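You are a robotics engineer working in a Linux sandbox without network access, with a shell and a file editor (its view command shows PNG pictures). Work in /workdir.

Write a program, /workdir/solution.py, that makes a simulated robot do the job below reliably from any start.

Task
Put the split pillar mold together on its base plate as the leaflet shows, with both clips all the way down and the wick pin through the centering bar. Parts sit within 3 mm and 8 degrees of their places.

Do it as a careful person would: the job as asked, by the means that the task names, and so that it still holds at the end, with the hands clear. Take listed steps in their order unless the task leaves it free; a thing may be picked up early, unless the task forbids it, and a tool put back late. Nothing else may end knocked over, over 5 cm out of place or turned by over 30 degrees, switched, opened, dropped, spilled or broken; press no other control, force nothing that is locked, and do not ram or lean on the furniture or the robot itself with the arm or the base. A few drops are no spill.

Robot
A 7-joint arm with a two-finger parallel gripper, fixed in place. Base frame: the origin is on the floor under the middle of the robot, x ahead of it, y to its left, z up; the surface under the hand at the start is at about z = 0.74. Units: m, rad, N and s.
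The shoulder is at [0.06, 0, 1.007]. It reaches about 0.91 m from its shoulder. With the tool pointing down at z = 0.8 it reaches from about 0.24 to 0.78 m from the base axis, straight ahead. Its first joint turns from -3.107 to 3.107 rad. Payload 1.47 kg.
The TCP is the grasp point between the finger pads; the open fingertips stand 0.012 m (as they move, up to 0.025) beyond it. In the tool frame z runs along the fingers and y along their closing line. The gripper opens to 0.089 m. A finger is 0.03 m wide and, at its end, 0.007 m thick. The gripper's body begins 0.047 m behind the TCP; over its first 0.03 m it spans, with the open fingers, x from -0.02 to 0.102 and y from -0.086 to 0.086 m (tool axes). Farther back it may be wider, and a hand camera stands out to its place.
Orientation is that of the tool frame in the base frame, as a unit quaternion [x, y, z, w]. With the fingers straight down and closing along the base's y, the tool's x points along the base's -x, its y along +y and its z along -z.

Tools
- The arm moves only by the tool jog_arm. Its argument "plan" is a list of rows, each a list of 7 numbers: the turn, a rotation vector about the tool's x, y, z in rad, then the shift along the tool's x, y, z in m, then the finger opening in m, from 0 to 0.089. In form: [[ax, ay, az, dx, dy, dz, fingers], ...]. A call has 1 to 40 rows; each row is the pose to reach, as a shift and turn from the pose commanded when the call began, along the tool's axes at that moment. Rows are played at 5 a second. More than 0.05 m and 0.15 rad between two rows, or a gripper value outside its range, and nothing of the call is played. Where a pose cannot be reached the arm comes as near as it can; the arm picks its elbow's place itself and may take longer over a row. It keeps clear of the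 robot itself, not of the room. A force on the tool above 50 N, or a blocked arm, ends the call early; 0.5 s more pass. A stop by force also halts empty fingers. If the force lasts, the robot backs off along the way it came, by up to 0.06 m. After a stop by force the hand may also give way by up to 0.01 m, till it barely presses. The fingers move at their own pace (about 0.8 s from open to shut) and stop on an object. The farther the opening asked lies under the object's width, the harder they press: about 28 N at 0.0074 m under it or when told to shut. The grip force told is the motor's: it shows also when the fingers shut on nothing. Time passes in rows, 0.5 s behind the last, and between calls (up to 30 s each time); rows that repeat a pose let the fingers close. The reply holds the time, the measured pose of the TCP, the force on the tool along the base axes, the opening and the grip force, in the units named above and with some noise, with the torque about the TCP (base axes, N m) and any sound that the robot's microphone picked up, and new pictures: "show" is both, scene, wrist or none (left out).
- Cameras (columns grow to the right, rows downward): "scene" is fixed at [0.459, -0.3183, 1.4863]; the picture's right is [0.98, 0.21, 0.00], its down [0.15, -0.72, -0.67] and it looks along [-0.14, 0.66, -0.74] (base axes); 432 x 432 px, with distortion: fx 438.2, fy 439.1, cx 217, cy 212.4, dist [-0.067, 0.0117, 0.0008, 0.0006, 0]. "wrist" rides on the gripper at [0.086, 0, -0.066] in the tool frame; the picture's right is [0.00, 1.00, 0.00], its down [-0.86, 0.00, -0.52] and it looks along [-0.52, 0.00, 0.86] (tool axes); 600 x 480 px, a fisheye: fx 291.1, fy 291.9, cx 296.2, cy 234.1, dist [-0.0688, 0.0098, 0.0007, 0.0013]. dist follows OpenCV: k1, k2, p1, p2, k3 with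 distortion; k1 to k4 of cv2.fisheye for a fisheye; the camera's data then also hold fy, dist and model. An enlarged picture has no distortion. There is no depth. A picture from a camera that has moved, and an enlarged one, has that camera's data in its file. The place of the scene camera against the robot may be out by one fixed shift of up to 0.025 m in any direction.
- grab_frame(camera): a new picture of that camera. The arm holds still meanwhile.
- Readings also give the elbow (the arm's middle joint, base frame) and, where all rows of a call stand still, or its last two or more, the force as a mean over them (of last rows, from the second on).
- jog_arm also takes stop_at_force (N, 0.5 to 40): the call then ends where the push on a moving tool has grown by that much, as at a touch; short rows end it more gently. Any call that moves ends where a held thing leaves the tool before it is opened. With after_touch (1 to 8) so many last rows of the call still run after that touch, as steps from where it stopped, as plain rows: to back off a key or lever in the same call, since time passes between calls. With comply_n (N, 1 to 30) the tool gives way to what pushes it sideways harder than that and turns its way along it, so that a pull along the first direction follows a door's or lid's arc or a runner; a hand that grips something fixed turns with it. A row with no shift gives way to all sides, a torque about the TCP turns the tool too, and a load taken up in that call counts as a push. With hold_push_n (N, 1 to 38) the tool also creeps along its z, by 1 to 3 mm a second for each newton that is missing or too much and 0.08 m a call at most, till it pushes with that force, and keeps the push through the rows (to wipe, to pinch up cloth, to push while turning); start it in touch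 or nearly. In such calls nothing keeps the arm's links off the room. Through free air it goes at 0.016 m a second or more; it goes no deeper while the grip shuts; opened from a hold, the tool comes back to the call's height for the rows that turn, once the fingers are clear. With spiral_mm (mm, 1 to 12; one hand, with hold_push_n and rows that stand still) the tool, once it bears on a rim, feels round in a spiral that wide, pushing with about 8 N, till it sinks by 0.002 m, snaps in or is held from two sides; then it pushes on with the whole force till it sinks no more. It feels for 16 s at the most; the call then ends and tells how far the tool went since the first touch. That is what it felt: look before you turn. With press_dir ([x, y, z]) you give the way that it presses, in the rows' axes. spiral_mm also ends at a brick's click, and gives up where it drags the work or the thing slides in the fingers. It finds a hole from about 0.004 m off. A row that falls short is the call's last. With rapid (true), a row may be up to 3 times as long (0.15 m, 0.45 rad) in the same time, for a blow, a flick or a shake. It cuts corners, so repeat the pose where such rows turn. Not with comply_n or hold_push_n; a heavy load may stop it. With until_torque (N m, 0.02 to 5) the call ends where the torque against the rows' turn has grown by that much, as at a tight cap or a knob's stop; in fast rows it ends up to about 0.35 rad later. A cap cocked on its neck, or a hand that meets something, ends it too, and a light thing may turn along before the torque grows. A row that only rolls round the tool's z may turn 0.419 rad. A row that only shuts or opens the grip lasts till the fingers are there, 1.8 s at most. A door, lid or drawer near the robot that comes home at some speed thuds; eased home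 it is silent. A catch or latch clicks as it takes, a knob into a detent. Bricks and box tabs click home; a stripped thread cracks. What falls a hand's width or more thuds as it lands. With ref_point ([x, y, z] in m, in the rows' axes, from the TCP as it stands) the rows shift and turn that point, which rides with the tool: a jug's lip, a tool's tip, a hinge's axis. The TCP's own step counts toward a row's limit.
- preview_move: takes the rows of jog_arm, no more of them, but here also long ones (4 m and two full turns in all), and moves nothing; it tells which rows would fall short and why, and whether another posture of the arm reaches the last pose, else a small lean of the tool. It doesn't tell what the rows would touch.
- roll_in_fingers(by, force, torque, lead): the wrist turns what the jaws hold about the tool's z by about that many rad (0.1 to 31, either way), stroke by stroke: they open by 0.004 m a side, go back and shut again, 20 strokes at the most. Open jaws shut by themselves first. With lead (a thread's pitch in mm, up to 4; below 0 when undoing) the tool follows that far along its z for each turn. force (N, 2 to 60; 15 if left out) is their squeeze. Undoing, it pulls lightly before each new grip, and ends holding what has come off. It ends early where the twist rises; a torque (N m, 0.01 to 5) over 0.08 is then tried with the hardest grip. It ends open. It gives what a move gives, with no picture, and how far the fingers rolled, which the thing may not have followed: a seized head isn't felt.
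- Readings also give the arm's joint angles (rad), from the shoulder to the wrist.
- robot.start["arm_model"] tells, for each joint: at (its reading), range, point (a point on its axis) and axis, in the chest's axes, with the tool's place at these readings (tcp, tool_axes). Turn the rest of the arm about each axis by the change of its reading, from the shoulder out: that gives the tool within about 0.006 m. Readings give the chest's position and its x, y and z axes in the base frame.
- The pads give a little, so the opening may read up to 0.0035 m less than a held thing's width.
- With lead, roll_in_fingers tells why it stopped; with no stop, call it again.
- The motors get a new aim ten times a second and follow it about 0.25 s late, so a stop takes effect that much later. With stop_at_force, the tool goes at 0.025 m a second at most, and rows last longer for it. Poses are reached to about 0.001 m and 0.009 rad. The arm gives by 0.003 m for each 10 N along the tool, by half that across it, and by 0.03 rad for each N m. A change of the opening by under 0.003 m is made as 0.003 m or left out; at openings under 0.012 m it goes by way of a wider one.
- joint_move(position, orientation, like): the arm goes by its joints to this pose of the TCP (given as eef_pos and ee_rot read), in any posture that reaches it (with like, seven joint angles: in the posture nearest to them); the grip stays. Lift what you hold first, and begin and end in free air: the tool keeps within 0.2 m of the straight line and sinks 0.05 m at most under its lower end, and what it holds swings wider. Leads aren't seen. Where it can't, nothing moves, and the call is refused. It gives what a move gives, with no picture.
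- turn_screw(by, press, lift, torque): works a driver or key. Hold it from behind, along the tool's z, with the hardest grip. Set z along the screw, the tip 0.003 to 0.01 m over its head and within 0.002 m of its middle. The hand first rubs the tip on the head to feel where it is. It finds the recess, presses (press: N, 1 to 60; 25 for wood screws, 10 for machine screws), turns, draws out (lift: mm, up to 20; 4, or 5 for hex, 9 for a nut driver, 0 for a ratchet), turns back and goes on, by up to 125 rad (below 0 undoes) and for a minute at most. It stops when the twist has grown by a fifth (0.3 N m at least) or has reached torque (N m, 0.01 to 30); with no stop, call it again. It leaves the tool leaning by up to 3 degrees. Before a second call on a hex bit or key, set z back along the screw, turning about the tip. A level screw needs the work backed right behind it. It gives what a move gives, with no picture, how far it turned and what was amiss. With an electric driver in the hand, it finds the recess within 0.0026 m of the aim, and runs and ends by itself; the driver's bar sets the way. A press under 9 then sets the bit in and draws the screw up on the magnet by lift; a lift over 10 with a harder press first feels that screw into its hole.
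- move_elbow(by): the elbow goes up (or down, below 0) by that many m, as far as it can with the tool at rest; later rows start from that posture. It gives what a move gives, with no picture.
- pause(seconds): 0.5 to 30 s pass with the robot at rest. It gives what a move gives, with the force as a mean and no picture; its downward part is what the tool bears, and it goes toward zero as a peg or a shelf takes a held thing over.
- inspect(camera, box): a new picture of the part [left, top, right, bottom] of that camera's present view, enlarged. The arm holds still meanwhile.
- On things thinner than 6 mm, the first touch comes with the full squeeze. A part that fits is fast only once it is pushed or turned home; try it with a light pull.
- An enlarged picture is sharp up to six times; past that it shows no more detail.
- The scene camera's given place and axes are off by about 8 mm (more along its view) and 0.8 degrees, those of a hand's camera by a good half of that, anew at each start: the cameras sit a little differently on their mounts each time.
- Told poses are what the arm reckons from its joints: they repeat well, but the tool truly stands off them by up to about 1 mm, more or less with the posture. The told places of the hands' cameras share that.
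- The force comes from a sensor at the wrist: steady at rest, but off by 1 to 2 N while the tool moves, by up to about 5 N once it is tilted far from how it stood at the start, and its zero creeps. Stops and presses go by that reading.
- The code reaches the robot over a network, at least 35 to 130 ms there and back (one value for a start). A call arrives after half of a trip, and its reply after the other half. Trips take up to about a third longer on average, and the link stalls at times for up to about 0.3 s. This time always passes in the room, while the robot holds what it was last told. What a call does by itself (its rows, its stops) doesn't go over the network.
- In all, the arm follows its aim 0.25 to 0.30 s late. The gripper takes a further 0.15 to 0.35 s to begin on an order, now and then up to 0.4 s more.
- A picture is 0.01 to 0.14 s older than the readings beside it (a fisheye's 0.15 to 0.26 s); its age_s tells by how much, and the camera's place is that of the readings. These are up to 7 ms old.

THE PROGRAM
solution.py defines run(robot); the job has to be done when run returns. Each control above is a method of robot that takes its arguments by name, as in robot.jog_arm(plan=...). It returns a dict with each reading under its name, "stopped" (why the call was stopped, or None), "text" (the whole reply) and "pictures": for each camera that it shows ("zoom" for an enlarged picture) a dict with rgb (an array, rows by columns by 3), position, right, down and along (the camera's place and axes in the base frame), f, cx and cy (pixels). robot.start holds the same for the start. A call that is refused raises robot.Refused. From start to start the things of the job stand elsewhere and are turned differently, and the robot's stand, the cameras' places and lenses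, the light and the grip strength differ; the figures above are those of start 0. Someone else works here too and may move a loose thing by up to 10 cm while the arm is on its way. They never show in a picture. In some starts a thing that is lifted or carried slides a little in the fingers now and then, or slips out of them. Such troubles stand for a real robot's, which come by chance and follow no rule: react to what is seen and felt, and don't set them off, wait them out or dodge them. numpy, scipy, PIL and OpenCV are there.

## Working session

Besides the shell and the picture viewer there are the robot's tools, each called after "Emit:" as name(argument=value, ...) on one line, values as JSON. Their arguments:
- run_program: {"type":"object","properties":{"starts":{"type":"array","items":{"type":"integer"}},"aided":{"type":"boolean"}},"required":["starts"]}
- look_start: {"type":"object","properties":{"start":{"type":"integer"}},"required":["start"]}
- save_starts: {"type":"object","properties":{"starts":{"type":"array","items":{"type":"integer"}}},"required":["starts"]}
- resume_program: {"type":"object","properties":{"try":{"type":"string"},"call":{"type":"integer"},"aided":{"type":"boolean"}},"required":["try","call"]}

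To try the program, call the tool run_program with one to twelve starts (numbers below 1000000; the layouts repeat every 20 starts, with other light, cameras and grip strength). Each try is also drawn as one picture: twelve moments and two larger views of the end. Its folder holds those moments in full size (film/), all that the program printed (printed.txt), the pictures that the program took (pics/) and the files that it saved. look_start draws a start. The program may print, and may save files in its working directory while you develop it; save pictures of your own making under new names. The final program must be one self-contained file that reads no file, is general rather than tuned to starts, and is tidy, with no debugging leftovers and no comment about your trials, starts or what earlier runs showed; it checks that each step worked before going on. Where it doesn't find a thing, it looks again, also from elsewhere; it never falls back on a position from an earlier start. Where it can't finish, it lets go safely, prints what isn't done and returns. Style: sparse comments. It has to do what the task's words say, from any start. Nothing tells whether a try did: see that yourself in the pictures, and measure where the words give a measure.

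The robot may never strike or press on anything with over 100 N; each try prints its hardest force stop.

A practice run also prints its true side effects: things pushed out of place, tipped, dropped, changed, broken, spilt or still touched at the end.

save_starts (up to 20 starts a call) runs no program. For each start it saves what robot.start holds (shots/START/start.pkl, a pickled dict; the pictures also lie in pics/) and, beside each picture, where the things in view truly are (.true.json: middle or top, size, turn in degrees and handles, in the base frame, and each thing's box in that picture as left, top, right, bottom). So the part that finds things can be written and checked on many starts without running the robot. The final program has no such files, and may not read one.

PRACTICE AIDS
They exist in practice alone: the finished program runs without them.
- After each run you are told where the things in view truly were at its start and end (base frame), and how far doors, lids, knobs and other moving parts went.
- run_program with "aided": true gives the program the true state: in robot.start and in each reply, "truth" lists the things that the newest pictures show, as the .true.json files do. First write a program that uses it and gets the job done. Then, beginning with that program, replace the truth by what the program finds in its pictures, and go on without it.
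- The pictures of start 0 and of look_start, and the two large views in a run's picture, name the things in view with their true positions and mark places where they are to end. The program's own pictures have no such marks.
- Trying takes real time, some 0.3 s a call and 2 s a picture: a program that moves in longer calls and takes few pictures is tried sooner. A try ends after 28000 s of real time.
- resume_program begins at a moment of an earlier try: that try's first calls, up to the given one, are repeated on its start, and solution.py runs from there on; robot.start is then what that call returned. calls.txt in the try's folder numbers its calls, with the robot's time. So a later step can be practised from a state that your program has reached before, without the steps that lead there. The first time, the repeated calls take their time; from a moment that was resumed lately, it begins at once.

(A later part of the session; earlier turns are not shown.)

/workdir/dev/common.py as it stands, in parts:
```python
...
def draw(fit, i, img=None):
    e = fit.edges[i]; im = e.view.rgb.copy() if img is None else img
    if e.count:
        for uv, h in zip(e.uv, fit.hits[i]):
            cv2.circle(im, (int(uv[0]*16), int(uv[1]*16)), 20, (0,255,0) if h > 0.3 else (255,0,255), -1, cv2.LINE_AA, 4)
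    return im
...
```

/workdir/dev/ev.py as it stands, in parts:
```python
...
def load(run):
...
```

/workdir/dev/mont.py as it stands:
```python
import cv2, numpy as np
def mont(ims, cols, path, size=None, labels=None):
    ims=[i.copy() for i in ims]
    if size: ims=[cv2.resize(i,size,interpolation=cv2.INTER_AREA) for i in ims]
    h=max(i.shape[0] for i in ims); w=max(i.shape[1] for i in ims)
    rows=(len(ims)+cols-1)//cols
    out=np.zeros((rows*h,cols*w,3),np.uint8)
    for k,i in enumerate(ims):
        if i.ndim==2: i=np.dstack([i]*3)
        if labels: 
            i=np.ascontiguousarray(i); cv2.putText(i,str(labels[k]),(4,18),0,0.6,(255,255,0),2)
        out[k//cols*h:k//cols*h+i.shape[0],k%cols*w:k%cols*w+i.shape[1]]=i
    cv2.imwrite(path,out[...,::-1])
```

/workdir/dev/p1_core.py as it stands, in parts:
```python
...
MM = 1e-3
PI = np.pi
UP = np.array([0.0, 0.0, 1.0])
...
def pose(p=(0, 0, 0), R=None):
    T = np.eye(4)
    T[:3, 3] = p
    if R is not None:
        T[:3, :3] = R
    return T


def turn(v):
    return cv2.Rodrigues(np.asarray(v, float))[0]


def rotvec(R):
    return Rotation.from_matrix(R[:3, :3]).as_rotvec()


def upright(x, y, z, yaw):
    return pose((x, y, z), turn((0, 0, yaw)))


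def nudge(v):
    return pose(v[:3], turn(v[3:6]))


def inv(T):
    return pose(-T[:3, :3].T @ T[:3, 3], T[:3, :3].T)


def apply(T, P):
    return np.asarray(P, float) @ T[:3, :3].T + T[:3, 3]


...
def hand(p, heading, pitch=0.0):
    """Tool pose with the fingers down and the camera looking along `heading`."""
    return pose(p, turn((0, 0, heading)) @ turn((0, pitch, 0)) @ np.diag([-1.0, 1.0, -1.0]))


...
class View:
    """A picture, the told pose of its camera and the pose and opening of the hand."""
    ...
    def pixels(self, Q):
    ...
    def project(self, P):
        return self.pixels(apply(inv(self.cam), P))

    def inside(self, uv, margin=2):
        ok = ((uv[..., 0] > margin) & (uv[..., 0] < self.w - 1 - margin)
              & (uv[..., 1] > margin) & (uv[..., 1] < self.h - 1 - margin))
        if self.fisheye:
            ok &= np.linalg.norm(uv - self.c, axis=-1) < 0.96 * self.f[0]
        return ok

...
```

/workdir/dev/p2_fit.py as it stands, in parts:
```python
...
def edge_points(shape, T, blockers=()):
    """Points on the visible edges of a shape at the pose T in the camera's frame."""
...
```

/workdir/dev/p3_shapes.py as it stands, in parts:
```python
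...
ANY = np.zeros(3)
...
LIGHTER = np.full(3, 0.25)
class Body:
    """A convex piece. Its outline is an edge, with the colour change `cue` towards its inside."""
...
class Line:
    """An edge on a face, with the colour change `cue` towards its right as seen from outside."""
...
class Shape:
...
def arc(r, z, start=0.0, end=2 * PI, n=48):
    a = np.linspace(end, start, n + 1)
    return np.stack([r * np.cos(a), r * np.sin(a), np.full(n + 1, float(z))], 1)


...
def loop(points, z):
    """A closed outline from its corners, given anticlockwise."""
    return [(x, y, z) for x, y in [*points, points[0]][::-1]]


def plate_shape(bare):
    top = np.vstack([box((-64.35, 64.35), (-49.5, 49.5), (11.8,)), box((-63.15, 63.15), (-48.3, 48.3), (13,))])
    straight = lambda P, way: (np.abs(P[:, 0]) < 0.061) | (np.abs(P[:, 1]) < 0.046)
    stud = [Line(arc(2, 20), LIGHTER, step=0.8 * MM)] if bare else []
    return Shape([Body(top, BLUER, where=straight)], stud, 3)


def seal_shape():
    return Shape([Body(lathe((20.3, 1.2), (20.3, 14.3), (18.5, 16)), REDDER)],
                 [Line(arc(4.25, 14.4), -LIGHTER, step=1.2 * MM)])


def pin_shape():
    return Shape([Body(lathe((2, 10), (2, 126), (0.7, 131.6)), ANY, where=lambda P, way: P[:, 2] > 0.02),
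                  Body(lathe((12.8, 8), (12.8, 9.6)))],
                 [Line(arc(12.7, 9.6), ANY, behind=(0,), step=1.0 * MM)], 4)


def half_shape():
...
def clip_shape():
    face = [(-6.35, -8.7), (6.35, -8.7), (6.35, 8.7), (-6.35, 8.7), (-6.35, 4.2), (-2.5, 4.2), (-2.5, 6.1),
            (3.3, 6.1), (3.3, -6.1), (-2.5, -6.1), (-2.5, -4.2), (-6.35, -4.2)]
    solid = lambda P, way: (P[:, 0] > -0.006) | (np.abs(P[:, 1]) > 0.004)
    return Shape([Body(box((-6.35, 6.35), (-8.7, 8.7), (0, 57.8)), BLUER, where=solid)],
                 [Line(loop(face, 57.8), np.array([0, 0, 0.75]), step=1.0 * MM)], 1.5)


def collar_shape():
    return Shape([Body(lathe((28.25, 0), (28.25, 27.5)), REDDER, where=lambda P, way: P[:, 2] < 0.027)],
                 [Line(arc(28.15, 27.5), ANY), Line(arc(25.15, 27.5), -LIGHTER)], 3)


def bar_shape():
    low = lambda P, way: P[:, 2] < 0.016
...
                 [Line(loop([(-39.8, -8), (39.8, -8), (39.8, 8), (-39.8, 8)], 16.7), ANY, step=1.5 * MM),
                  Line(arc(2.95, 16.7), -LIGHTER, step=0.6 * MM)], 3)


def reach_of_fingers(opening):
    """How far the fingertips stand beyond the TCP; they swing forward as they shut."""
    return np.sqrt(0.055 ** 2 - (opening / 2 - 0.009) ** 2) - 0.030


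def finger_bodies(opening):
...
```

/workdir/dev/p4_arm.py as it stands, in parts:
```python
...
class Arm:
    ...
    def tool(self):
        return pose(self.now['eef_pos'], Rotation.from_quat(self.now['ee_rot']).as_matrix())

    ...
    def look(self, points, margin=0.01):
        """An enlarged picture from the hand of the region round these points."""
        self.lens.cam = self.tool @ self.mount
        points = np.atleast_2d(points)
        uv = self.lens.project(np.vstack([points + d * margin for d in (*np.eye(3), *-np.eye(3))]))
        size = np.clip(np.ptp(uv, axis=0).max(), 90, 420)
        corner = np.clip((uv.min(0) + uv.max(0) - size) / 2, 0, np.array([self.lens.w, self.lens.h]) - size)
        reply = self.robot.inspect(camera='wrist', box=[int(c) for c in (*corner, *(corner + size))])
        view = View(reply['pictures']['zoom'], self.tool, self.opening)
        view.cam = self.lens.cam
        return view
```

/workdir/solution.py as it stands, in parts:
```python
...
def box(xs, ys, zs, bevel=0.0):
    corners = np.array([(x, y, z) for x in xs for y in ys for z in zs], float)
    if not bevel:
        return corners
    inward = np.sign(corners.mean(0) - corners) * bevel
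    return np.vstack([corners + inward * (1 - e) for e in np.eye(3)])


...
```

Emit:
run_program(starts=[10,11,12,13,14,15,16,17,18,19], aided=true)

```text
start 10: the program ran to its end; ended at 41 s after 39 calls; force stops 0; side effects: none; picture: runs/011_start10/film.png
truly, at the start (base frame, m): mold base plate middle [0.447, 0.438, 0.75], turned 45.0 degrees; mold seal middle [0.273, 0.272, 0.748], turned 138.0 degrees; wick pin middle [0.539, 0.299, 0.82], turned -48.0 degrees; mold half middle [0.362, 0.508, 0.79], turned -30.0 degrees; mold half middle [0.602, 0.215, 0.79], turned 96.0 degrees; mold clip middle [0.46, 0.231, 0.769], turned -30.0 degrees; mold clip middle [0.236, 0.595, 0.769], turned 119.0 degrees; pouring collar middle [0.317, 0.649, 0.754], turned -22.0 degrees; centering bar middle [0.648, 0.3, 0.748], turned -169.0 degrees
truly, at the end (base frame, m): mold base plate middle [0.447, 0.438, 0.75], turned 45.0 degrees; mold seal middle [0.273, 0.272, 0.748], turned 138.0 degrees; wick pin middle [0.539, 0.299, 0.82], turned -48.0 degrees; mold half middle [0.362, 0.508, 0.79], turned -30.0 degrees; mold half middle [0.602, 0.215, 0.79], turned 96.0 degrees; mold clip middle [0.46, 0.231, 0.769], turned -30.0 degrees; mold clip middle [0.236, 0.595, 0.769], turned 119.0 degrees; pouring collar middle [0.317, 0.649, 0.754], turned -22.0 degrees; centering bar middle [0.648, 0.3, 0.748], turned -169.0 degrees; wick pin holder middle [0.539, 0.299, 0.751], turned -48.0 degrees; pillar mold leaflet middle [0.448, 0.744, 0.873], turned -44.0 degrees; sample candle pair middle [0.735, 0.495, 0.834], turned 135.0 degrees
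fail calib 0 None
40.7

start 11: the program ran to its end; ended at 46 s after 42 calls; force stops 0; side effects: none; picture: runs/011_start11/film.png
truly, at the start (base frame, m): mold base plate middle [0.341, 0.346, 0.75], turned 99.0 degrees; mold seal middle [0.279, 0.502, 0.748], turned 35.0 degrees; wick pin middle [0.605, 0.317, 0.82], turned -77.0 degrees; mold half middle [0.358, 0.506, 0.79], turned -44.0 degrees; mold half middle [0.66, 0.204, 0.79], turned 152.0 degrees; mold clip middle [0.53, 0.231, 0.769], turned -38.0 degrees; mold clip middle [0.22, 0.449, 0.769], turned 176.0 degrees; pouring collar middle [0.181, 0.649, 0.754], turned -144.0 degrees; centering bar middle [0.566, 0.177, 0.748], turned -152.0 degrees; pillar mold leaflet middle [0.474, 0.637, 0.873], turned -41.0 degrees; wick pin holder middle [0.605, 0.317, 0.751], turned -77.0 degrees
truly, at the end (base frame, m): mold base plate middle [0.341, 0.346, 0.75], turned 99.0 degrees; mold seal middle [0.279, 0.502, 0.748], turned 35.0 degrees; wick pin middle [0.605, 0.317, 0.82], turned -77.0 degrees; mold half middle [0.358, 0.506, 0.79], turned -44.0 degrees; mold half middle [0.66, 0.204, 0.79], turned 152.0 degrees; mold clip middle [0.53, 0.231, 0.769], turned -38.0 degrees; mold clip middle [0.22, 0.449, 0.769], turned 176.0 degrees; pouring collar middle [0.181, 0.649, 0.754], turned -144.0 degrees; centering bar middle [0.566, 0.177, 0.748], turned -152.0 degrees; pillar mold leaflet middle [0.474, 0.637, 0.873], turned -41.0 degrees; wick pin holder middle [0.605, 0.317, 0.751], turned -77.0 degrees; sample candle pair middle [0.771, 0.46, 0.834], turned 135.0 degrees
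45.9

start 12: the program ran to its end; ended at 48 s after 43 calls; force stops 0; side effects: none; picture: runs/011_start12/film.png
truly, at the start (base frame, m): mold base plate middle [0.412, -0.076, 0.75], turned -21.0 degrees; mold seal middle [0.398, 0.127, 0.748], turned -65.0 degrees; wick pin middle [0.6, -0.229, 0.82], turned -86.0 degrees; mold half middle [0.553, 0.158, 0.79], turned -73.0 degrees; mold half middle [0.527, -0.214, 0.79], turned 85.0 degrees; mold clip middle [0.525, -0.117, 0.769], turned -67.0 degrees; mold clip middle [0.475, 0.137, 0.769], turned 80.0 degrees; pouring collar middle [0.579, 0.335, 0.754], turned 173.0 degrees; centering bar middle [0.599, -0.023, 0.748], turned -53.0 degrees; wick pin holder middle [0.6, -0.229, 0.751], turned -86.0 degrees
truly, at the end (base frame, m): mold base plate middle [0.412, -0.076, 0.75], turned -21.0 degrees; mold seal middle [0.398, 0.127, 0.748], turned -65.0 degrees; wick pin middle [0.6, -0.229, 0.82], turned -86.0 degrees; mold half middle [0.553, 0.158, 0.79], turned -73.0 degrees; mold half middle [0.527, -0.214, 0.79], turned 85.0 degrees; mold clip middle [0.525, -0.117, 0.769], turned -67.0 degrees; mold clip middle [0.475, 0.137, 0.769], turned 80.0 degrees; pouring collar middle [0.579, 0.335, 0.754], turned 173.0 degrees; centering bar middle [0.599, -0.023, 0.748], turned -53.0 degrees; wick pin holder middle [0.6, -0.229, 0.751], turned -86.0 degrees; sample candle pair middle [0.82, -0.22, 0.834], turned 90.0 degrees; pillar mold leaflet middle [0.824, 0.12, 0.873], turned -90.0 degrees
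48.0

start 13: the program ran to its end; ended at 48 s after 41 calls; force stops 0; side effects: none; picture: runs/011_start13/film.png
truly, at the start (base frame, m): mold base plate middle [0.337, 0.358, 0.75], turned -15.0 degrees; mold seal middle [0.333, 0.532, 0.748], turned -102.0 degrees; wick pin middle [0.513, 0.417, 0.82], turned -45.0 degrees; mold half middle [0.228, 0.575, 0.79], turned -22.0 degrees; mold half middle [0.504, 0.236, 0.79], turned 146.0 degrees; mold clip middle [0.491, 0.321, 0.769], turned -69.0 degrees; mold clip middle [0.246, 0.464, 0.769], turned 151.0 degrees; pouring collar middle [0.274, 0.735, 0.754], turned 167.0 degrees; centering bar middle [0.517, 0.136, 0.748], turned 111.0 degrees; wick pin holder middle [0.513, 0.417, 0.751], turned -45.0 degrees
truly, at the end (base frame, m): mold base plate middle [0.337, 0.358, 0.75], turned -15.0 degrees; mold seal middle [0.333, 0.532, 0.748], turned -102.0 degrees; wick pin middle [0.513, 0.417, 0.82], turned -45.0 degrees; mold half middle [0.228, 0.575, 0.79], turned -22.0 degrees; mold half middle [0.504, 0.236, 0.79], turned 146.0 degrees; mold clip middle [0.491, 0.321, 0.769], turned -69.0 degrees; mold clip middle [0.246, 0.464, 0.769], turned 151.0 degrees; pouring collar middle [0.274, 0.735, 0.754], turned 167.0 degrees; centering bar middle [0.517, 0.136, 0.748], turned 111.0 degrees; wick pin holder middle [0.513, 0.417, 0.751], turned -45.0 degrees; pillar mold leaflet middle [0.468, 0.775, 0.873], turned -49.0 degrees; sample candle pair middle [0.735, 0.495, 0.834], turned 135.0 degrees
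47.5

start 14: the program ran to its end; ended at 44 s after 40 calls; force stops 0; side effects: none; picture: runs/011_start14/film.png
truly, at the start (base frame, m): mold base plate middle [0.569, -0.012, 0.75], turned -21.0 degrees; mold seal middle [0.475, -0.131, 0.748], turned 9.0 degrees; wick pin middle [0.648, -0.171, 0.82], turned -55.0 degrees; mold half middle [0.48, 0.188, 0.79], turned -77.0 degrees; mold half middle [0.454, -0.259, 0.79], turned 65.0 degrees; mold clip middle [0.521, -0.192, 0.769], turned -107.0 degrees; mold clip middle [0.367, 0.167, 0.769], turned 102.0 degrees; pouring collar middle [0.54, 0.38, 0.754], turned -36.0 degrees; centering bar middle [0.372, 0.051, 0.748], turned -93.0 degrees
truly, at the end (base frame, m): mold base plate middle [0.569, -0.012, 0.75], turned -21.0 degrees; mold seal middle [0.475, -0.131, 0.748], turned 9.0 degrees; wick pin middle [0.648, -0.171, 0.82], turned -55.0 degrees; mold half middle [0.48, 0.188, 0.79], turned -77.0 degrees; mold half middle [0.454, -0.259, 0.79], turned 65.0 degrees; mold clip middle [0.521, -0.192, 0.769], turned -107.0 degrees; mold clip middle [0.367, 0.167, 0.769], turned 102.0 degrees; pouring collar middle [0.54, 0.38, 0.754], turned -36.0 degrees; centering bar middle [0.372, 0.051, 0.748], turned -93.0 degrees; wick pin holder middle [0.648, -0.171, 0.751], turned -55.0 degrees; sample candle pair middle [0.82, -0.17, 0.834], turned 90.0 degrees; pillar mold leaflet middle [0.826, 0.181, 0.873], turned -94.0 degrees
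44.0

start 15: the program ran to its end; ended at 42 s after 39 calls; force stops 0; side effects: none; picture: runs/011_start15/film.png
truly, at the start (base frame, m): mold base plate middle [0.479, 0.384, 0.75], turned 43.0 degrees; mold seal middle [0.347, 0.345, 0.748], turned -172.0 degrees; wick pin middle [0.623, 0.268, 0.82], turned -82.0 degrees; mold half middle [0.496, 0.526, 0.79], turned -21.0 degrees; mold half middle [0.777, 0.283, 0.79], turned 125.0 degrees; mold clip middle [0.535, 0.304, 0.769], turned -83.0 degrees; mold clip middle [0.371, 0.625, 0.769], turned 131.0 degrees; pouring collar middle [0.192, 0.658, 0.754], turned 91.0 degrees; centering bar middle [0.622, 0.131, 0.748], turned 18.0 degrees
truly, at the end (base frame, m): mold base plate middle [0.479, 0.384, 0.75], turned 43.0 degrees; mold seal middle [0.347, 0.345, 0.748], turned -172.0 degrees; wick pin middle [0.623, 0.268, 0.82], turned -82.0 degrees; mold half middle [0.496, 0.526, 0.79], turned -21.0 degrees; mold half middle [0.777, 0.283, 0.79], turned 125.0 degrees; mold clip middle [0.535, 0.304, 0.769], turned -83.0 degrees; pouring collar middle [0.192, 0.658, 0.754], turned 91.0 degrees; centering bar middle [0.622, 0.131, 0.748], turned 18.0 degrees; wick pin holder middle [0.623, 0.268, 0.751], turned -82.0 degrees; pillar mold leaflet middle [0.553, 0.739, 0.873], turned -39.0 degrees; sample candle pair middle [0.841, 0.53, 0.834], turned 135.0 degrees
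fail calib 0 None
42.0

start 16: the program ran to its end; ended at 48 s after 42 calls; force stops 0; side effects: none; picture: runs/011_start16/film.png
truly, at the start (base frame, m): mold base plate middle [0.568, -0.04, 0.75], turned 74.0 degrees; mold seal middle [0.348, -0.126, 0.748], turned -151.0 degrees; wick pin middle [0.632, -0.191, 0.82], turned -113.0 degrees; mold half middle [0.508, 0.101, 0.79], turned -60.0 degrees; mold half middle [0.482, -0.274, 0.79], turned 50.0 degrees; mold clip middle [0.503, -0.196, 0.769], turned -132.0 degrees; mold clip middle [0.394, 0.237, 0.769], turned 90.0 degrees; pouring collar middle [0.364, 0.068, 0.754], turned -169.0 degrees; centering bar middle [0.446, -0.441, 0.748], turned 126.0 degrees; wick pin holder middle [0.632, -0.191, 0.751], turned -113.0 degrees; pillar mold leaflet middle [0.796, 0.113, 0.873], turned -91.0 degrees
truly, at the end (base frame, m): mold base plate middle [0.568, -0.04, 0.75], turned 74.0 degrees; mold seal middle [0.348, -0.126, 0.748], turned -151.0 degrees; wick pin middle [0.632, -0.191, 0.82], turned -113.0 degrees; mold half middle [0.508, 0.101, 0.79], turned -60.0 degrees; mold half middle [0.482, -0.274, 0.79], turned 50.0 degrees; mold clip middle [0.503, -0.196, 0.769], turned -132.0 degrees; mold clip middle [0.394, 0.237, 0.769], turned 90.0 degrees; pouring collar middle [0.364, 0.068, 0.754], turned -169.0 degrees; centering bar middle [0.446, -0.441, 0.748], turned 126.0 degrees; wick pin holder middle [0.632, -0.191, 0.751], turned -113.0 degrees; pillar mold leaflet middle [0.796, 0.113, 0.873], turned -91.0 degrees; sample candle pair middle [0.82, -0.22, 0.834], turned 90.0 degrees
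47.8

start 17: the program ran to its end; ended at 41 s after 41 calls; force stops 0; side effects: none; picture: runs/011_start17/film.png
truly, at the start (base frame, m): mold base plate middle [0.378, 0.412, 0.75], turned 177.0 degrees; mold seal middle [0.538, 0.384, 0.748], turned 92.0 degrees; wick pin middle [0.609, 0.436, 0.82], turned -82.0 degrees; mold half middle [0.212, 0.491, 0.79], turned -26.0 degrees; mold half middle [0.469, 0.141, 0.79], turned 145.0 degrees; mold clip middle [0.408, 0.278, 0.769], turned -72.0 degrees; mold clip middle [0.061, 0.449, 0.769], turned -177.0 degrees; pouring collar middle [0.262, 0.604, 0.754], turned 150.0 degrees; centering bar middle [0.578, 0.14, 0.748], turned 70.0 degrees; wick pin holder middle [0.609, 0.436, 0.751], turned -82.0 degrees; sample candle pair middle [0.735, 0.495, 0.834], turned 135.0 degrees
truly, at the end (base frame, m): mold base plate middle [0.378, 0.412, 0.75], turned 177.0 degrees; mold seal middle [0.538, 0.384, 0.748], turned 92.0 degrees; wick pin middle [0.609, 0.436, 0.82], turned -82.0 degrees; mold half middle [0.212, 0.491, 0.79], turned -26.0 degrees; mold half middle [0.469, 0.141, 0.79], turned 145.0 degrees; mold clip middle [0.408, 0.278, 0.769], turned -72.0 degrees; mold clip middle [0.061, 0.449, 0.769], turned -177.0 degrees; pouring collar middle [0.262, 0.604, 0.754], turned 150.0 degrees; centering bar middle [0.578, 0.14, 0.748], turned 70.0 degrees; wick pin holder middle [0.609, 0.436, 0.751], turned -82.0 degrees; pillar mold leaflet middle [0.455, 0.773, 0.873], turned -45.0 degrees; sample candle pair middle [0.735, 0.495, 0.834], turned 135.0 degrees
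40.9

start 18: the program ran to its end; ended at 47 s after 41 calls; force stops 0; side effects: none; picture: runs/011_start18/film.png
truly, at the start (base frame, m): mold base plate middle [0.238, 0.386, 0.75], turned 119.0 degrees; mold seal middle [0.126, 0.641, 0.748], turned -111.0 degrees; wick pin middle [0.418, 0.47, 0.82], turned -73.0 degrees; mold half middle [0.232, 0.636, 0.79], turned -49.0 degrees; mold half middle [0.385, 0.207, 0.79], turned 93.0 degrees; mold clip middle [0.439, 0.397, 0.769], turned -38.0 degrees; mold clip middle [0.031, 0.534, 0.769], turned 126.0 degrees; pouring collar middle [0.083, 0.47, 0.754], turned -78.0 degrees; centering bar middle [0.567, 0.421, 0.748], turned 161.0 degrees; wick pin holder middle [0.418, 0.47, 0.751], turned -73.0 degrees; pillar mold leaflet middle [0.301, 0.797, 0.873], turned -55.0 degrees; sample candle pair middle [0.629, 0.601, 0.834], turned 135.0 degrees
truly, at the end (base frame, m): mold base plate middle [0.238, 0.386, 0.75], turned 119.0 degrees; mold seal middle [0.126, 0.641, 0.748], turned -111.0 degrees; wick pin middle [0.418, 0.47, 0.82], turned -73.0 degrees; mold half middle [0.232, 0.636, 0.79], turned -49.0 degrees; mold half middle [0.385, 0.207, 0.79], turned 93.0 degrees; mold clip middle [0.439, 0.397, 0.769], turned -38.0 degrees; mold clip middle [0.031, 0.534, 0.769], turned 126.0 degrees; pouring collar middle [0.083, 0.47, 0.754], turned -78.0 degrees; centering bar middle [0.567, 0.421, 0.748], turned 161.0 degrees; wick pin holder middle [0.418, 0.47, 0.751], turned -73.0 degrees; pillar mold leaflet middle [0.301, 0.797, 0.873], turned -55.0 degrees; sample candle pair middle [0.629, 0.601, 0.834], turned 135.0 degrees
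46.5

start 19: the program ran to its end; ended at 45 s after 40 calls; force stops 0; side effects: none; picture: runs/011_start19/film.png
truly, at the start (base frame, m): mold base plate middle [0.459, 0.049, 0.75], turned -80.0 degrees; mold seal middle [0.591, -0.029, 0.748], turned -70.0 degrees; wick pin middle [0.603, -0.144, 0.82], turned -82.0 degrees; mold half middle [0.556, 0.079, 0.79], turned -80.0 degrees; mold half middle [0.471, -0.182, 0.79], turned 110.0 degrees; mold clip middle [0.527, -0.057, 0.769], turned -71.0 degrees; mold clip middle [0.518, 0.261, 0.769], turned 72.0 degrees; pouring collar middle [0.437, 0.211, 0.754], turned -20.0 degrees; centering bar middle [0.364, -0.036, 0.748], turned -106.0 degrees; wick pin holder middle [0.603, -0.144, 0.751], turned -82.0 degrees
truly, at the end (base frame, m): mold base plate middle [0.459, 0.049, 0.75], turned -80.0 degrees; mold seal middle [0.591, -0.029, 0.748], turned -70.0 degrees; wick pin middle [0.603, -0.144, 0.82], turned -82.0 degrees; mold half middle [0.556, 0.079, 0.79], turned -80.0 degrees; mold half middle [0.471, -0.182, 0.79], turned 110.0 degrees; mold clip middle [0.527, -0.057, 0.769], turned -71.0 degrees; mold clip middle [0.518, 0.261, 0.769], turned 72.0 degrees; pouring collar middle [0.437, 0.211, 0.754], turned -20.0 degrees; centering bar middle [0.364, -0.036, 0.748], turned -106.0 degrees; wick pin holder middle [0.603, -0.144, 0.751], turned -82.0 degrees; pillar mold leaflet middle [0.795, 0.155, 0.873], turned -92.0 degrees; sample candle pair middle [0.82, -0.17, 0.834], turned 90.0 degrees
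44.7
```

```bash
cd /workdir/dev; cat >> common.py <<'E'
def unview(d):
    v = View.__new__(View); v.__dict__.update(d); return v
def truthpose(t):
    T = upright(t['centre'][0], t['centre'][1], t['foot_top_z'][0], np.radians(t['yaw']))
    return T @ pose((0, -0.012, 0)) if t['name'] == 'mold half' else T
def survey(k):
    D = pickle.load(open(glob.glob(f'/workdir/runs/01[01]_start{k}/log.pkl')[0], 'rb'))
    return [unview(r['v']) for r in D['log'] if r['tag'] == 'survey'], [unview(r['v']) for r in D['log'] if r['tag'] == 'calib'], D['things'], D['mount']
E
python3 - <<'E'
from common import *
S,C,th,M=survey(9)
print([(v.f[0], v.c.tolist()) for v in S[:2]+C[:2]])
mont([v.rgb for v in S]+[v.rgb for v in C[:2]],4,'../view/a.png',(480,480))
E
```

```text
[(np.float64(821.9), [294.9, 0.6]), (np.float64(810.3), [310.1, 611.1]), (np.float64(838.4), [302.4, 540.2]), (np.float64(803.5), [307.9, 572.1])]
```

View /workdir/view/a.png

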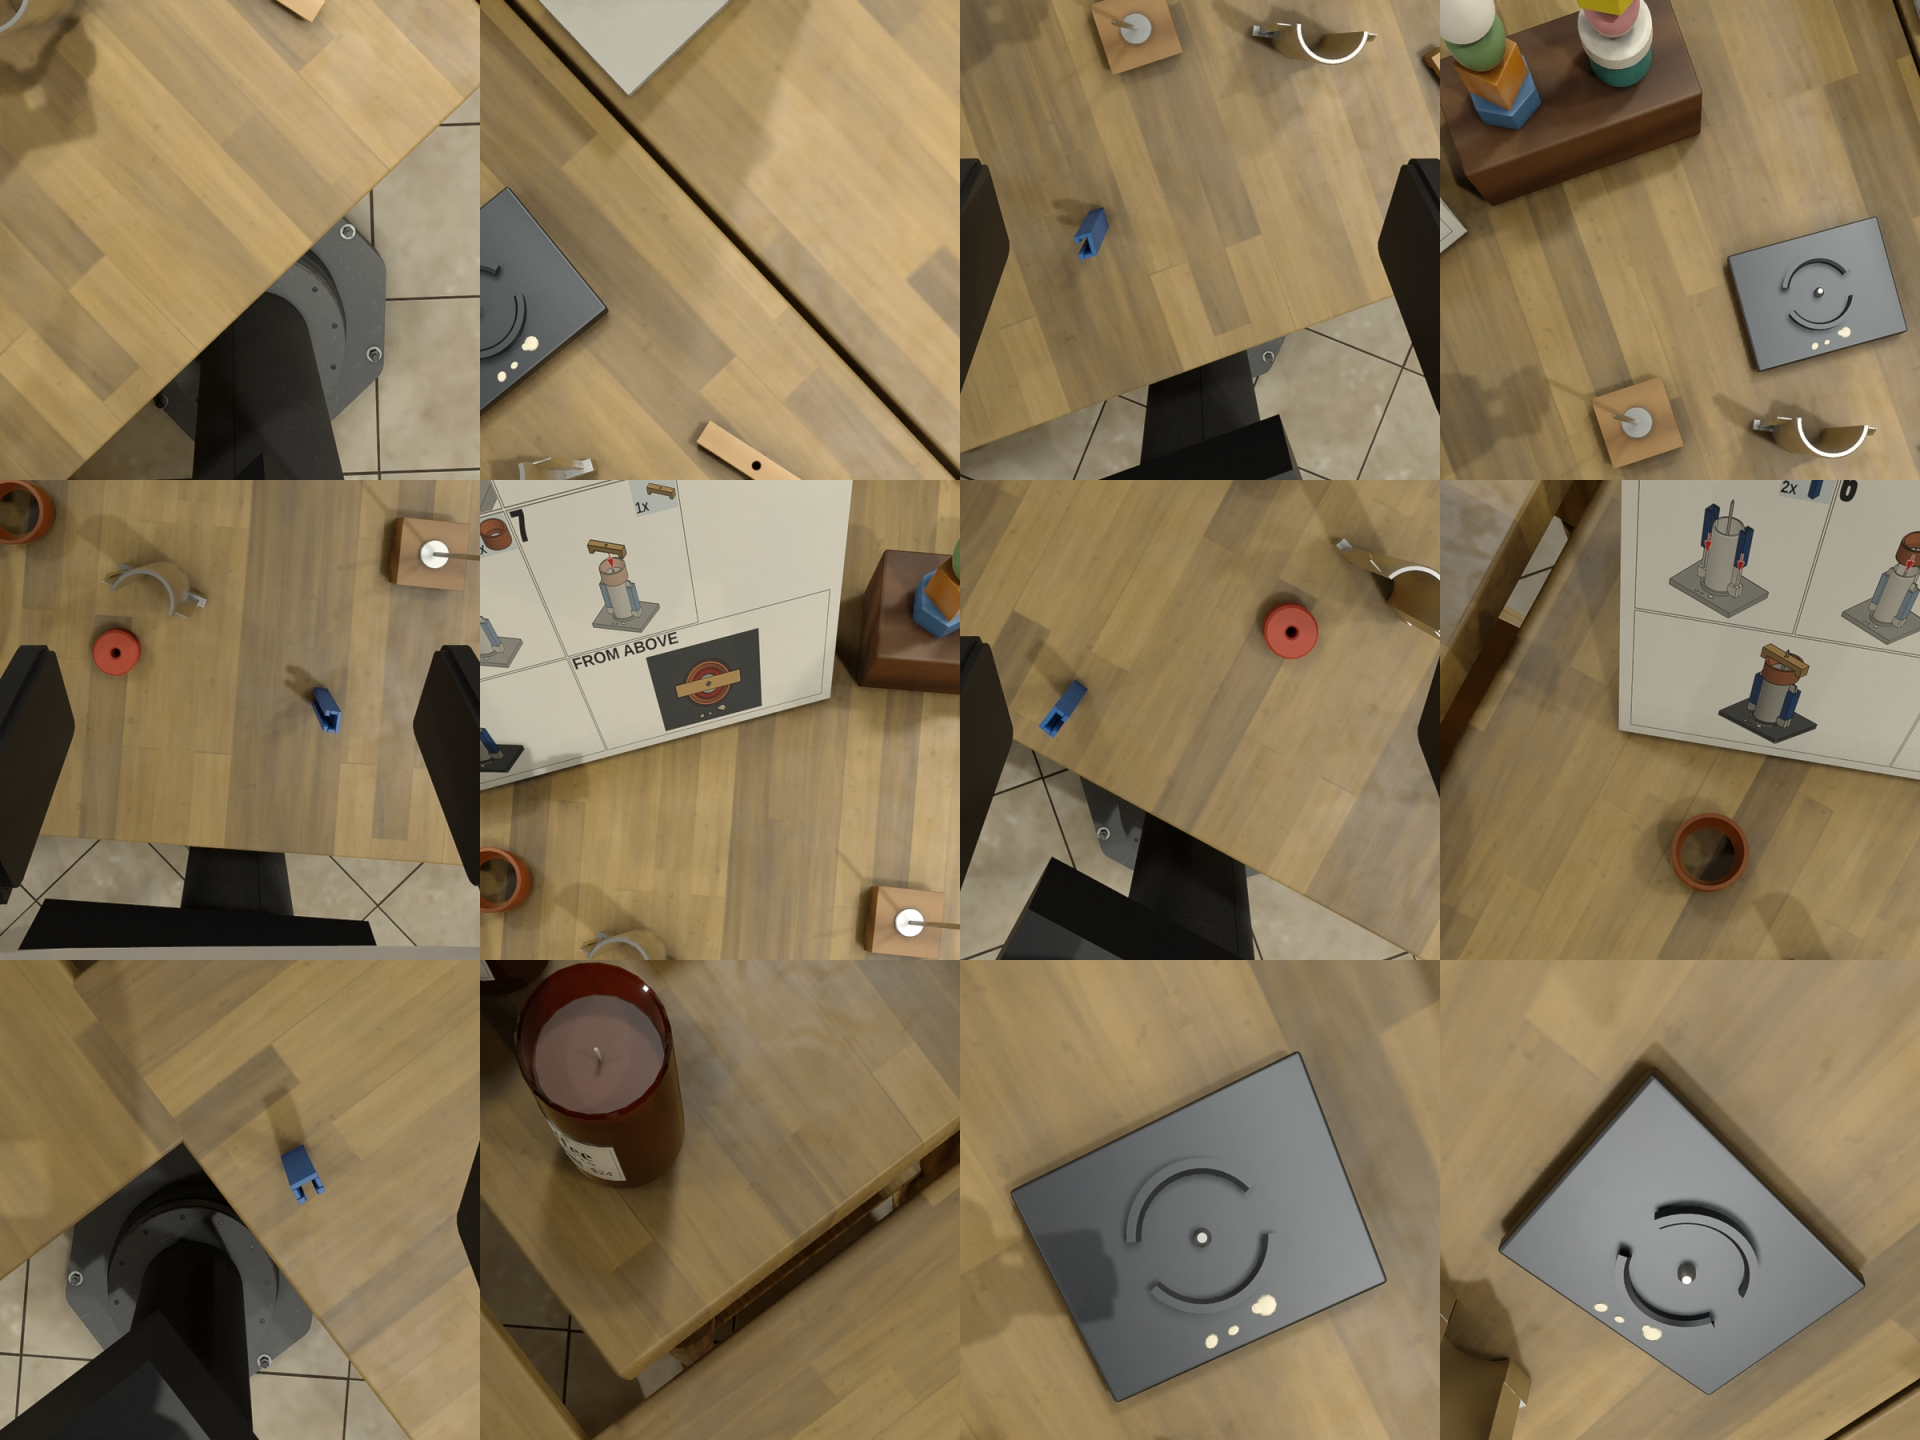

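```bash
cd /workdir/dev; python3 - <<'E'
s=open('p4_arm.py').read()
old=s[s.index("        points = np.atleast_2d(points)"):s.index("        view = View(reply")]
new='''        points = np.atleast_2d(points)
        Q = apply(inv(self.lens.cam), np.vstack([points + d * margin for d in (*np.eye(3), *-np.eye(3))]))
        flat = np.clip(Q[:, :2] / np.maximum(Q[:, 2:], 0.02), -1.2, 1.2)
        middle = self.lens.pixels(np.r_[(flat.min(0) + flat.max(0)) / 2, 1])
        middle = np.clip(middle, 60, np.array([self.lens.w, self.lens.h]) - 60)
        room = min(*middle, self.lens.w - middle[0], self.lens.h - middle[1])
        half = np.clip(np.ptp(flat, axis=0).max() * self.lens.f[0] / 2, 45, room)
        reply = self.robot.inspect(camera='wrist', box=[int(c) for c in (*(middle - half), *(middle + half))])
'''
open('p4_arm.py','w').write(s.replace(old,new))
E
cat > p5_find.py <<'E'


# ---------------------------------------------------------------- finding things on the table

TABLE = 0.74


def fingers(view):
    """The hand's pieces in the frame of its camera."""
    T = inv(view.cam) @ view.tool
    return [apply(T, b) for b in finger_bodies(view.opening)]


def from_above(view, X, Y, z, pitch):
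    """The picture laid on a grid at the height z, and where it shows anything."""
    mask = np.ones((view.h, view.w), np.uint8)
    for corners in fingers(view):
        outline = cv2.convexHull(np.clip(view.pixels(corners), -5000, 5000).astype(np.int32))
        cv2.fillConvexPoly(mask, outline, 0)
    mask = cv2.erode(mask, np.ones((9, 9), np.uint8), borderValue=0)
    uv = view.project(np.stack([X, Y, np.full_like(X, z)], -1)).astype(np.float32)
    blur = max(0.3, 0.4 * pitch * view.f[0] / (view.cam[2, 3] - z))
    rgb = cv2.remap(cv2.GaussianBlur(view.rgb.astype(np.float32), (0, 0), blur), uv, None, cv2.INTER_LINEAR)
    return rgb, cv2.remap(mask, uv, None, cv2.INTER_NEAREST) > 0


class Grid:
    def __init__(self, low, high, pitch):
        self.low, self.pitch = np.asarray(low[:2]), pitch
        self.X, self.Y = np.meshgrid(np.arange(low[0], high[0], pitch), np.arange(low[1], high[1], pitch))

    def layers(self, views, z):
        """For each view: the part of the grid that it covers, its picture there, and where that is valid."""
        for view in views:
            rays = (box((0, view.w), (0, view.h), (0,))[:, :2] - view.c) / view.f
            rays = np.c_[rays, np.ones(4)] @ view.cam[:3, :3].T
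            hits = view.cam[:3, 3] + rays * (z - view.cam[2, 3]) / np.minimum(rays[:, 2:], -0.2)
            (x0, y0), (x1, y1) = np.maximum(self.cell([hits.min(0), hits.max(0)]), 0)
            area = np.s_[y0:y1, x0:x1]
            if min(self.X[area].shape) > 8:
                yield (area, *from_above(view, self.X[area], self.Y[area], z, self.pitch))

    def cell(self, P):
        return np.round((np.asarray(P)[..., :2] - self.low) / self.pitch).astype(int)


def edge_strength(rgb, cue, directions):
    """For each direction, how clearly the colour changes by `cue` that way."""
    colour = np.log(cv2.GaussianBlur(rgb, (0, 0), 0.6) + 12)
    gx, gy = (cv2.Sobel(colour, cv2.CV_32F, *d) / 3 for d in ((1, 0), (0, 1)))
    if cue.any():
        g = gx @ cue + 1j * (gy @ cue)
    else:
        mix = np.array([[0.24, 0.24, 0.24], [1.0, -1.0, 0.0], [0.58, 0.58, -1.15]]).T
        g = np.sqrt(((gx @ mix + 1j * (gy @ mix)) ** 2).sum(2))
    size = np.abs(g) + 1e-9
    maps = []
    for a in directions:
        c = (g.real * np.cos(a) + g.imag * np.sin(a)) / size
        c = np.maximum(c, 0) ** 2 if cue.any() else c * c
        maps.append(cv2.dilate((c * c * size / (size + 0.12)).astype(np.float32), np.ones((3, 3), np.uint8)))
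    return np.array(maps)


def candidates(views, shape, rest, low, high, pitch, yaws, count):
    """The likeliest poses, between the corners low and high, of a shape that lies as `rest`."""
    P, way, cues = edge_points(shape, inv(hand((0, 0, 20), 0)) @ rest)
    P, way = apply(rest, P), way @ rest[:3, :3].T
    z = np.median(P[P[:, 2] >= np.percentile(P[:, 2], 50), 2])
    keep = (np.abs(P[:, 2] - z) < 0.012) & (np.abs(way[:, 2]) < 0.5)
    keep = np.flatnonzero(keep)[::max(1, keep.sum() // 60)]
    P, inward, cues = P[keep], np.arctan2(-way[keep, 0], way[keep, 1]), cues[keep]
    kinds, which = np.unique(cues, axis=0, return_inverse=True)
    pad = int(np.abs(P[:, :2]).max() * 1.42 / pitch) + 2
    grid = Grid(np.asarray(low[:2]) - pad * pitch, np.asarray(high[:2]) + pad * pitch, pitch)
    directions = np.arange(16) * PI / 8
    maps = np.zeros((len(kinds), 16, *grid.X.shape), np.float32)
    seen = np.zeros(grid.X.shape, np.float32)
    for area, rgb, valid in grid.layers(views, z):
        seen[area] += valid
        for m, cue in zip(maps, kinds):
            m[(slice(None), *area)] += edge_strength(rgb, cue, directions) * valid
    maps *= 255 / np.maximum(seen, 1)
    maps = maps.astype(np.uint8)
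    h, w = np.array(seen.shape) - 2 * pad
    best, best_yaw = np.zeros((h, w), np.uint16), np.zeros((h, w), np.float32)
    for yaw in yaws:
        total = np.zeros((h, w), np.uint16)
        cells = np.round(apply(upright(0, 0, 0, yaw), P)[:, :2] / pitch).astype(int) + pad
        for (i, j), a, k in zip(cells, inward, which.ravel()):
            total += maps[k, int(round((a + yaw) * 8 / PI)) % 16, j:j + h, i:i + w]
        best_yaw[total > best] = yaw
        best = np.maximum(best, total)
    found, clear = [], int(0.015 / pitch)
    for _ in range(count):
        j, i = np.unravel_index(best.argmax(), best.shape)
        T = upright(grid.X[j + pad, i + pad], grid.Y[j + pad, i + pad], 0, best_yaw[j, i]) @ rest
        found.append((best[j, i] / 255 / len(P), T))
        best[max(j - clear, 0):j + clear, max(i - clear, 0):i + clear] = 0
    return found


def slid(T, x):
    """The pose T after a shift and a turn on the table."""
    return pose(T[:3, 3] + (x[0], x[1], 0), turn((0, 0, x[2])) @ T[:3, :3])


def fit_on_table(views, shape, T, reach, fine=0.25 * MM, others=()):
    """Refines the place and turn of a shape that rests on the table."""
    blockers = [fingers(v) + [apply(inv(v.cam), b) for b in others] for v in views]
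    fit = Fit(lambda x: [(v, shape, inv(v.cam) @ slid(T, x), b) for v, b in zip(views, blockers)],
              [2 * reach, 2 * reach, 0.2], reach, fine)
    fit.pose = slid(T, fit.x)
    return fit
E
cat > d1.py <<'E'
from common import *
SH = {'mold base plate': plate_shape(True), 'mold seal': seal_shape(), 'wick pin': pin_shape(), 'mold half': half_shape(), 'mold clip': clip_shape(), 'pouring collar': collar_shape(), 'centering bar': bar_shape()}
YAWS = {'mold base plate': np.arange(0,PI,0.08), 'mold half': np.arange(0,2*PI,0.15), 'mold clip': np.arange(0,2*PI,0.2), 'centering bar': np.arange(0,PI,0.07)}
def calibrate(C, P0, M0):
    sh = SH['mold base plate']
    f = Fit(lambda x: [(v, sh, inv(v.tool@M0@nudge(x[3:]))@slid(P0,x), ()) for v in C], [0.01, 0.01, 0.05]+[0.005]*3+[0.01]*3, 14*MM, fine=0.3*MM)
    return M0@nudge(f.x[3:]), f
if __name__=='__main__':
  for k in map(int, sys.argv[1:]):
    S,C,th,M0 = survey(k); t0=time.time()
    pts = np.array([v.cam[:3,3] for v in S]); low, high = pts.min(0)-0.3, pts.max(0)+0.3
    print('start', k)
    for n, sh in SH.items():
        TT = [truthpose(t) for t in th if t['name']==n]
        rest = pose((0,0,0.754 if 'pin' in n else 0.74))
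        cs = candidates(S, sh, rest, low, high, 3*MM if 'plate' in n else 1.25*MM, YAWS.get(n,[0]), 5)
        out=''
        for s,T in cs:
            d=min(np.linalg.norm(T[:2,3]-X[:2,3]) for X in TT)
            V=[v for v in S if v.inside(v.project(T[:3,3]+UP*0.02), -30)]
            f=fit_on_table(V, sh, T, 8*MM if 'plate' in n else 3*MM, 1.2*MM if 'plate' in n else 0.5*MM) if V else None
            out+=' %s%.2f/%.2f'%('*' if d<0.012 else ' ', s, f.score if f else 0)
        print('  ', n.ljust(16), out)
        if 'plate' in n:
            M,f=calibrate(C, TT[0], M0)
            for v in S: v.cam=v.tool@M
    print('  %.0f s'%(time.time()-t0), f.score)
E
python3 d1.py 0 9 3
```

```text
start 0
   mold base plate   *0.75/0.57  0.43/0.28  0.43/0.27  0.42/0.24  0.41/0.28
   mold seal         *0.73/0.55  0.65/0.27  0.30/0.18  0.29/0.10  0.28/0.18
   wick pin          *0.82/0.71  0.65/0.32  0.59/0.33  0.59/0.29  0.55/0.30
   mold half         *0.77/0.56 *0.76/0.53  0.44/0.20  0.41/0.20  0.40/0.23
   mold clip         *0.81/0.73 *0.73/0.61  0.56/0.32  0.48/0.19  0.48/0.31
   pouring collar    *0.77/0.57  0.49/0.21  0.49/0.17  0.46/0.20  0.45/0.19
   centering bar     *0.76/0.72  0.72/0.34  0.66/0.41  0.63/0.37  0.63/0.38
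  6 s 0.38259924339569307
start 9
   mold base plate   *0.74/0.74  0.45/0.34  0.45/0.31  0.44/0.50  0.43/0.26
   mold seal         *0.81/0.75  0.63/0.26  0.36/0.15  0.32/0.19  0.27/0.16
   wick pin          *0.81/0.64  0.69/0.41  0.60/0.31  0.60/0.39  0.58/0.28
   mold half         *0.75/0.63 *0.75/0.60  0.52/0.16  0.46/0.19  0.43/0.16
   mold clip         *0.72/0.77 *0.70/0.66  0.54/0.24  0.52/0.31  0.49/0.18
   pouring collar    *0.77/0.61  0.58/0.28  0.45/0.15  0.44/0.14  0.43/0.19
   centering bar      0.71/0.41  0.70/0.60  0.66/0.64  0.66/0.35  0.66/0.53
  5 s 0.5299927181280862
start 3
   mold base plate   *0.77/0.79  0.43/0.36  0.41/0.37  0.39/0.27  0.38/0.37
   mold seal         *0.79/0.76  0.57/0.16  0.30/0.20  0.29/0.12  0.28/0.22
   wick pin          *0.84/0.74  0.64/0.28  0.60/0.41  0.57/0.30  0.55/0.37
   mold half         *0.78/0.54 *0.74/0.67  0.41/0.31  0.39/0.20  0.39/0.22
   mold clip         *0.78/0.84 *0.72/0.65  0.53/0.25  0.48/0.24  0.46/0.17
   pouring collar    *0.79/0.66  0.52/0.22  0.46/0.19  0.44/0.21  0.43/0.16
   centering bar     *0.78/0.79  0.66/0.37  0.65/0.40  0.64/0.40  0.63/0.36
  5 s 0.3628999499228422
```

```bash
cd /workdir/dev; python3 - <<'E'
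s=open('p3_shapes.py').read()
old=s[s.index('def bar_shape'):s.index('def reach_of_fingers')]
new='''def bar_shape():
    low = lambda P, way: P[:, 2] < 0.016
    feet = [Body(box((30 * s, 39.8 * s), (-8, 8), (0, 8)), ANY, behind=(0,), where=low) for s in (1, -1)]
    top = loop([(-39.8, -8), (39.8, -8), (39.8, 8), (-39.8, 8)], 16.7)
    return Shape([Body(box((-39.8, 39.8), (-8, 8), (8, 16.7)), ANY, behind=(1, 2), where=low), *feet],
                 [*(Line(top[k:k + 2], ANY, step=(3.0 if k % 2 else 1.0) * MM) for k in range(4)),
                  Line(arc(2.95, 16.7), -LIGHTER, step=0.6 * MM)], 4)


'''
open('p3_shapes.py','w').write(s.replace(old,new))
E
cat > d2.py <<'E'
from d1 import *
from ev import M0 as MN
for k in map(int, sys.argv[1:]):
    S,C,th,M0 = survey(k)
    P=[truthpose(t) for t in th if 'plate' in t['name']][0]
    M,f=calibrate(C,P,M0)
    D=inv(MN)@M0
    print(k, D[:3,3]*1e3, rotvec(D)*1e3, f.x*1e3, '%.2f'%f.score, [round(h.mean(),2) for h in f.hits])
mont([draw(f,i) for i in range(len(C))],3,'../view/a.png',(480,480))
E
python3 d2.py 9 5 12 3 0
```

```text
9 [0.2   0.513 0.31 ] [ 0.36  -0.483  0.735] [  0.092  -0.146 -11.265  -1.843  -2.039  -3.721   1.51    7.749   2.247] 0.70 [np.float64(0.6), np.float64(0.66), np.float64(0.75), np.float64(0.8)]
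5 [-0.073  0.279 -0.331] [-1.554  0.476 -0.292] [ 0.018 -0.109  2.467  2.527 -0.465  7.412  5.673 -9.23  -3.491] 0.74 [np.float64(0.82), np.float64(0.76), np.float64(0.78), np.float64(0.82), np.float64(0.82), np.float64(0.44)]
12 [-0.068  0.241 -0.205] [ 0.945  0.217 -1.944] [ -0.465   0.352 -15.99    0.729   2.396   5.671   1.261  -6.609  16.765] 0.77 [np.float64(0.81), np.float64(0.75), np.float64(0.79), np.float64(0.72), np.float64(0.81), np.float64(0.73)]
3 [ 0.326 -0.291 -0.293] [ 0.721 -0.051  0.467] [ -1.261   0.656   5.097   0.441   3.833   6.333   1.595 -10.25   -3.732] 0.77 [np.float64(0.73), np.float64(0.8), np.float64(0.77), np.float64(0.78), np.float64(0.78), np.float64(0.77)]
0 [-0.427  0.051 -0.086] [1.25  1.045 1.8  ] [-0.231  1.239 -8.82   1.197  5.248 -4.332 -3.124 -8.97   5.979] 0.78 [np.float64(0.83), np.float64(0.75), np.float64(0.81), np.float64(0.67), np.float64(0.83), np.float64(0.79)]
```

```bash
cd /workdir/dev; sed -i 's/M,f=calibrate(C, TT\[0\], M0)/M,f=calibrate(C+[v for v in S if v.inside(v.project(TT[0][:3,3]))], TT[0], M0)/' d1.py; (python3 d1.py 0 1 2 3 4 5 6 7 8 9 > ../view/o1.txt &  python3 d1.py 10 11 12 13 14 15 16 17 18 19 > ../view/o2.txt; wait); python3 - <<'E'
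import re,collections
T=collections.defaultdict(list);F=collections.defaultdict(list)
for l in open('../view/o1.txt').readlines()+open('../view/o2.txt').readlines():
    if l.startswith('start'): k=int(l.split()[1]); continue
    c=re.findall(r'([* ])(\d\.\d\d)/(\d\.\d\d)',l)
    if not c: continue
    n=l[3:19].strip(); need=2 if 'half' in n or 'clip' in n else 1
    if [x[0] for x in c[:need]]!=['*']*need: print(k,l,end='')
    for s,a,b in c: (T if s=='*' else F)[n].append((float(a),float(b),k))
for n in T:
    print(n.ljust(16),'true', sorted(T[n])[:2], sorted(T[n],key=lambda x:x[1])[:3], 'false', sorted(F[n])[-1:], sorted(F[n],key=lambda x:x[1])[-2:])
E
```

```text
5    wick pin           0.86/0.44 *0.83/0.78  0.81/0.36  0.66/0.31  0.63/0.35
13    mold half          0.76/0.33 *0.76/0.69 *0.73/0.67  0.43/0.19  0.40/0.14
15    mold half         *0.75/0.70  0.45/0.17 *0.43/0.58  0.38/0.14  0.36/0.20
mold base plate  true [(0.41, 0.53, 5), (0.43, 0.43, 2)] [(0.43, 0.43, 2), (0.76, 0.48, 2), (0.75, 0.48, 7)] false [(0.49, 0.48, 19)] [(0.41, 0.74, 8), (0.41, 0.83, 14)]
mold seal        true [(0.7, 0.67, 5), (0.73, 0.68, 16)] [(0.7, 0.67, 5), (0.76, 0.68, 6), (0.73, 0.68, 16)] false [(0.65, 0.24, 0)] [(0.58, 0.34, 10), (0.57, 0.35, 3)]
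wick pin         true [(0.81, 0.75, 2), (0.81, 0.78, 9)] [(0.82, 0.7, 8), (0.82, 0.72, 10), (0.84, 0.73, 3)] false [(0.86, 0.44, 5)] [(0.69, 0.52, 11), (0.71, 0.62, 1)]
mold half        true [(0.43, 0.58, 15), (0.72, 0.65, 7)] [(0.76, 0.53, 12), (0.78, 0.55, 17), (0.43, 0.58, 15)] false [(0.76, 0.33, 13)] [(0.76, 0.33, 13), (0.44, 0.37, 14)]
mold clip        true [(0.67, 0.66, 1), (0.68, 0.78, 6)] [(0.75, 0.62, 4), (0.78, 0.64, 12), (0.78, 0.65, 17)] false [(0.6, 0.27, 1)] [(0.59, 0.37, 16), (0.58, 0.43, 10)]
pouring collar   true [(0.72, 0.66, 8), (0.76, 0.62, 2)] [(0.77, 0.53, 17), (0.79, 0.56, 4), (0.8, 0.6, 16)] false [(0.61, 0.4, 18)] [(0.61, 0.4, 18), (0.56, 0.41, 10)]
centering bar    true [(0.69, 0.85, 9), (0.7, 0.51, 15)] [(0.7, 0.51, 15), (0.75, 0.59, 5), (0.75, 0.63, 4)] false [(0.65, 0.51, 14)] [(0.61, 0.56, 8), (0.56, 0.56, 9)]
```

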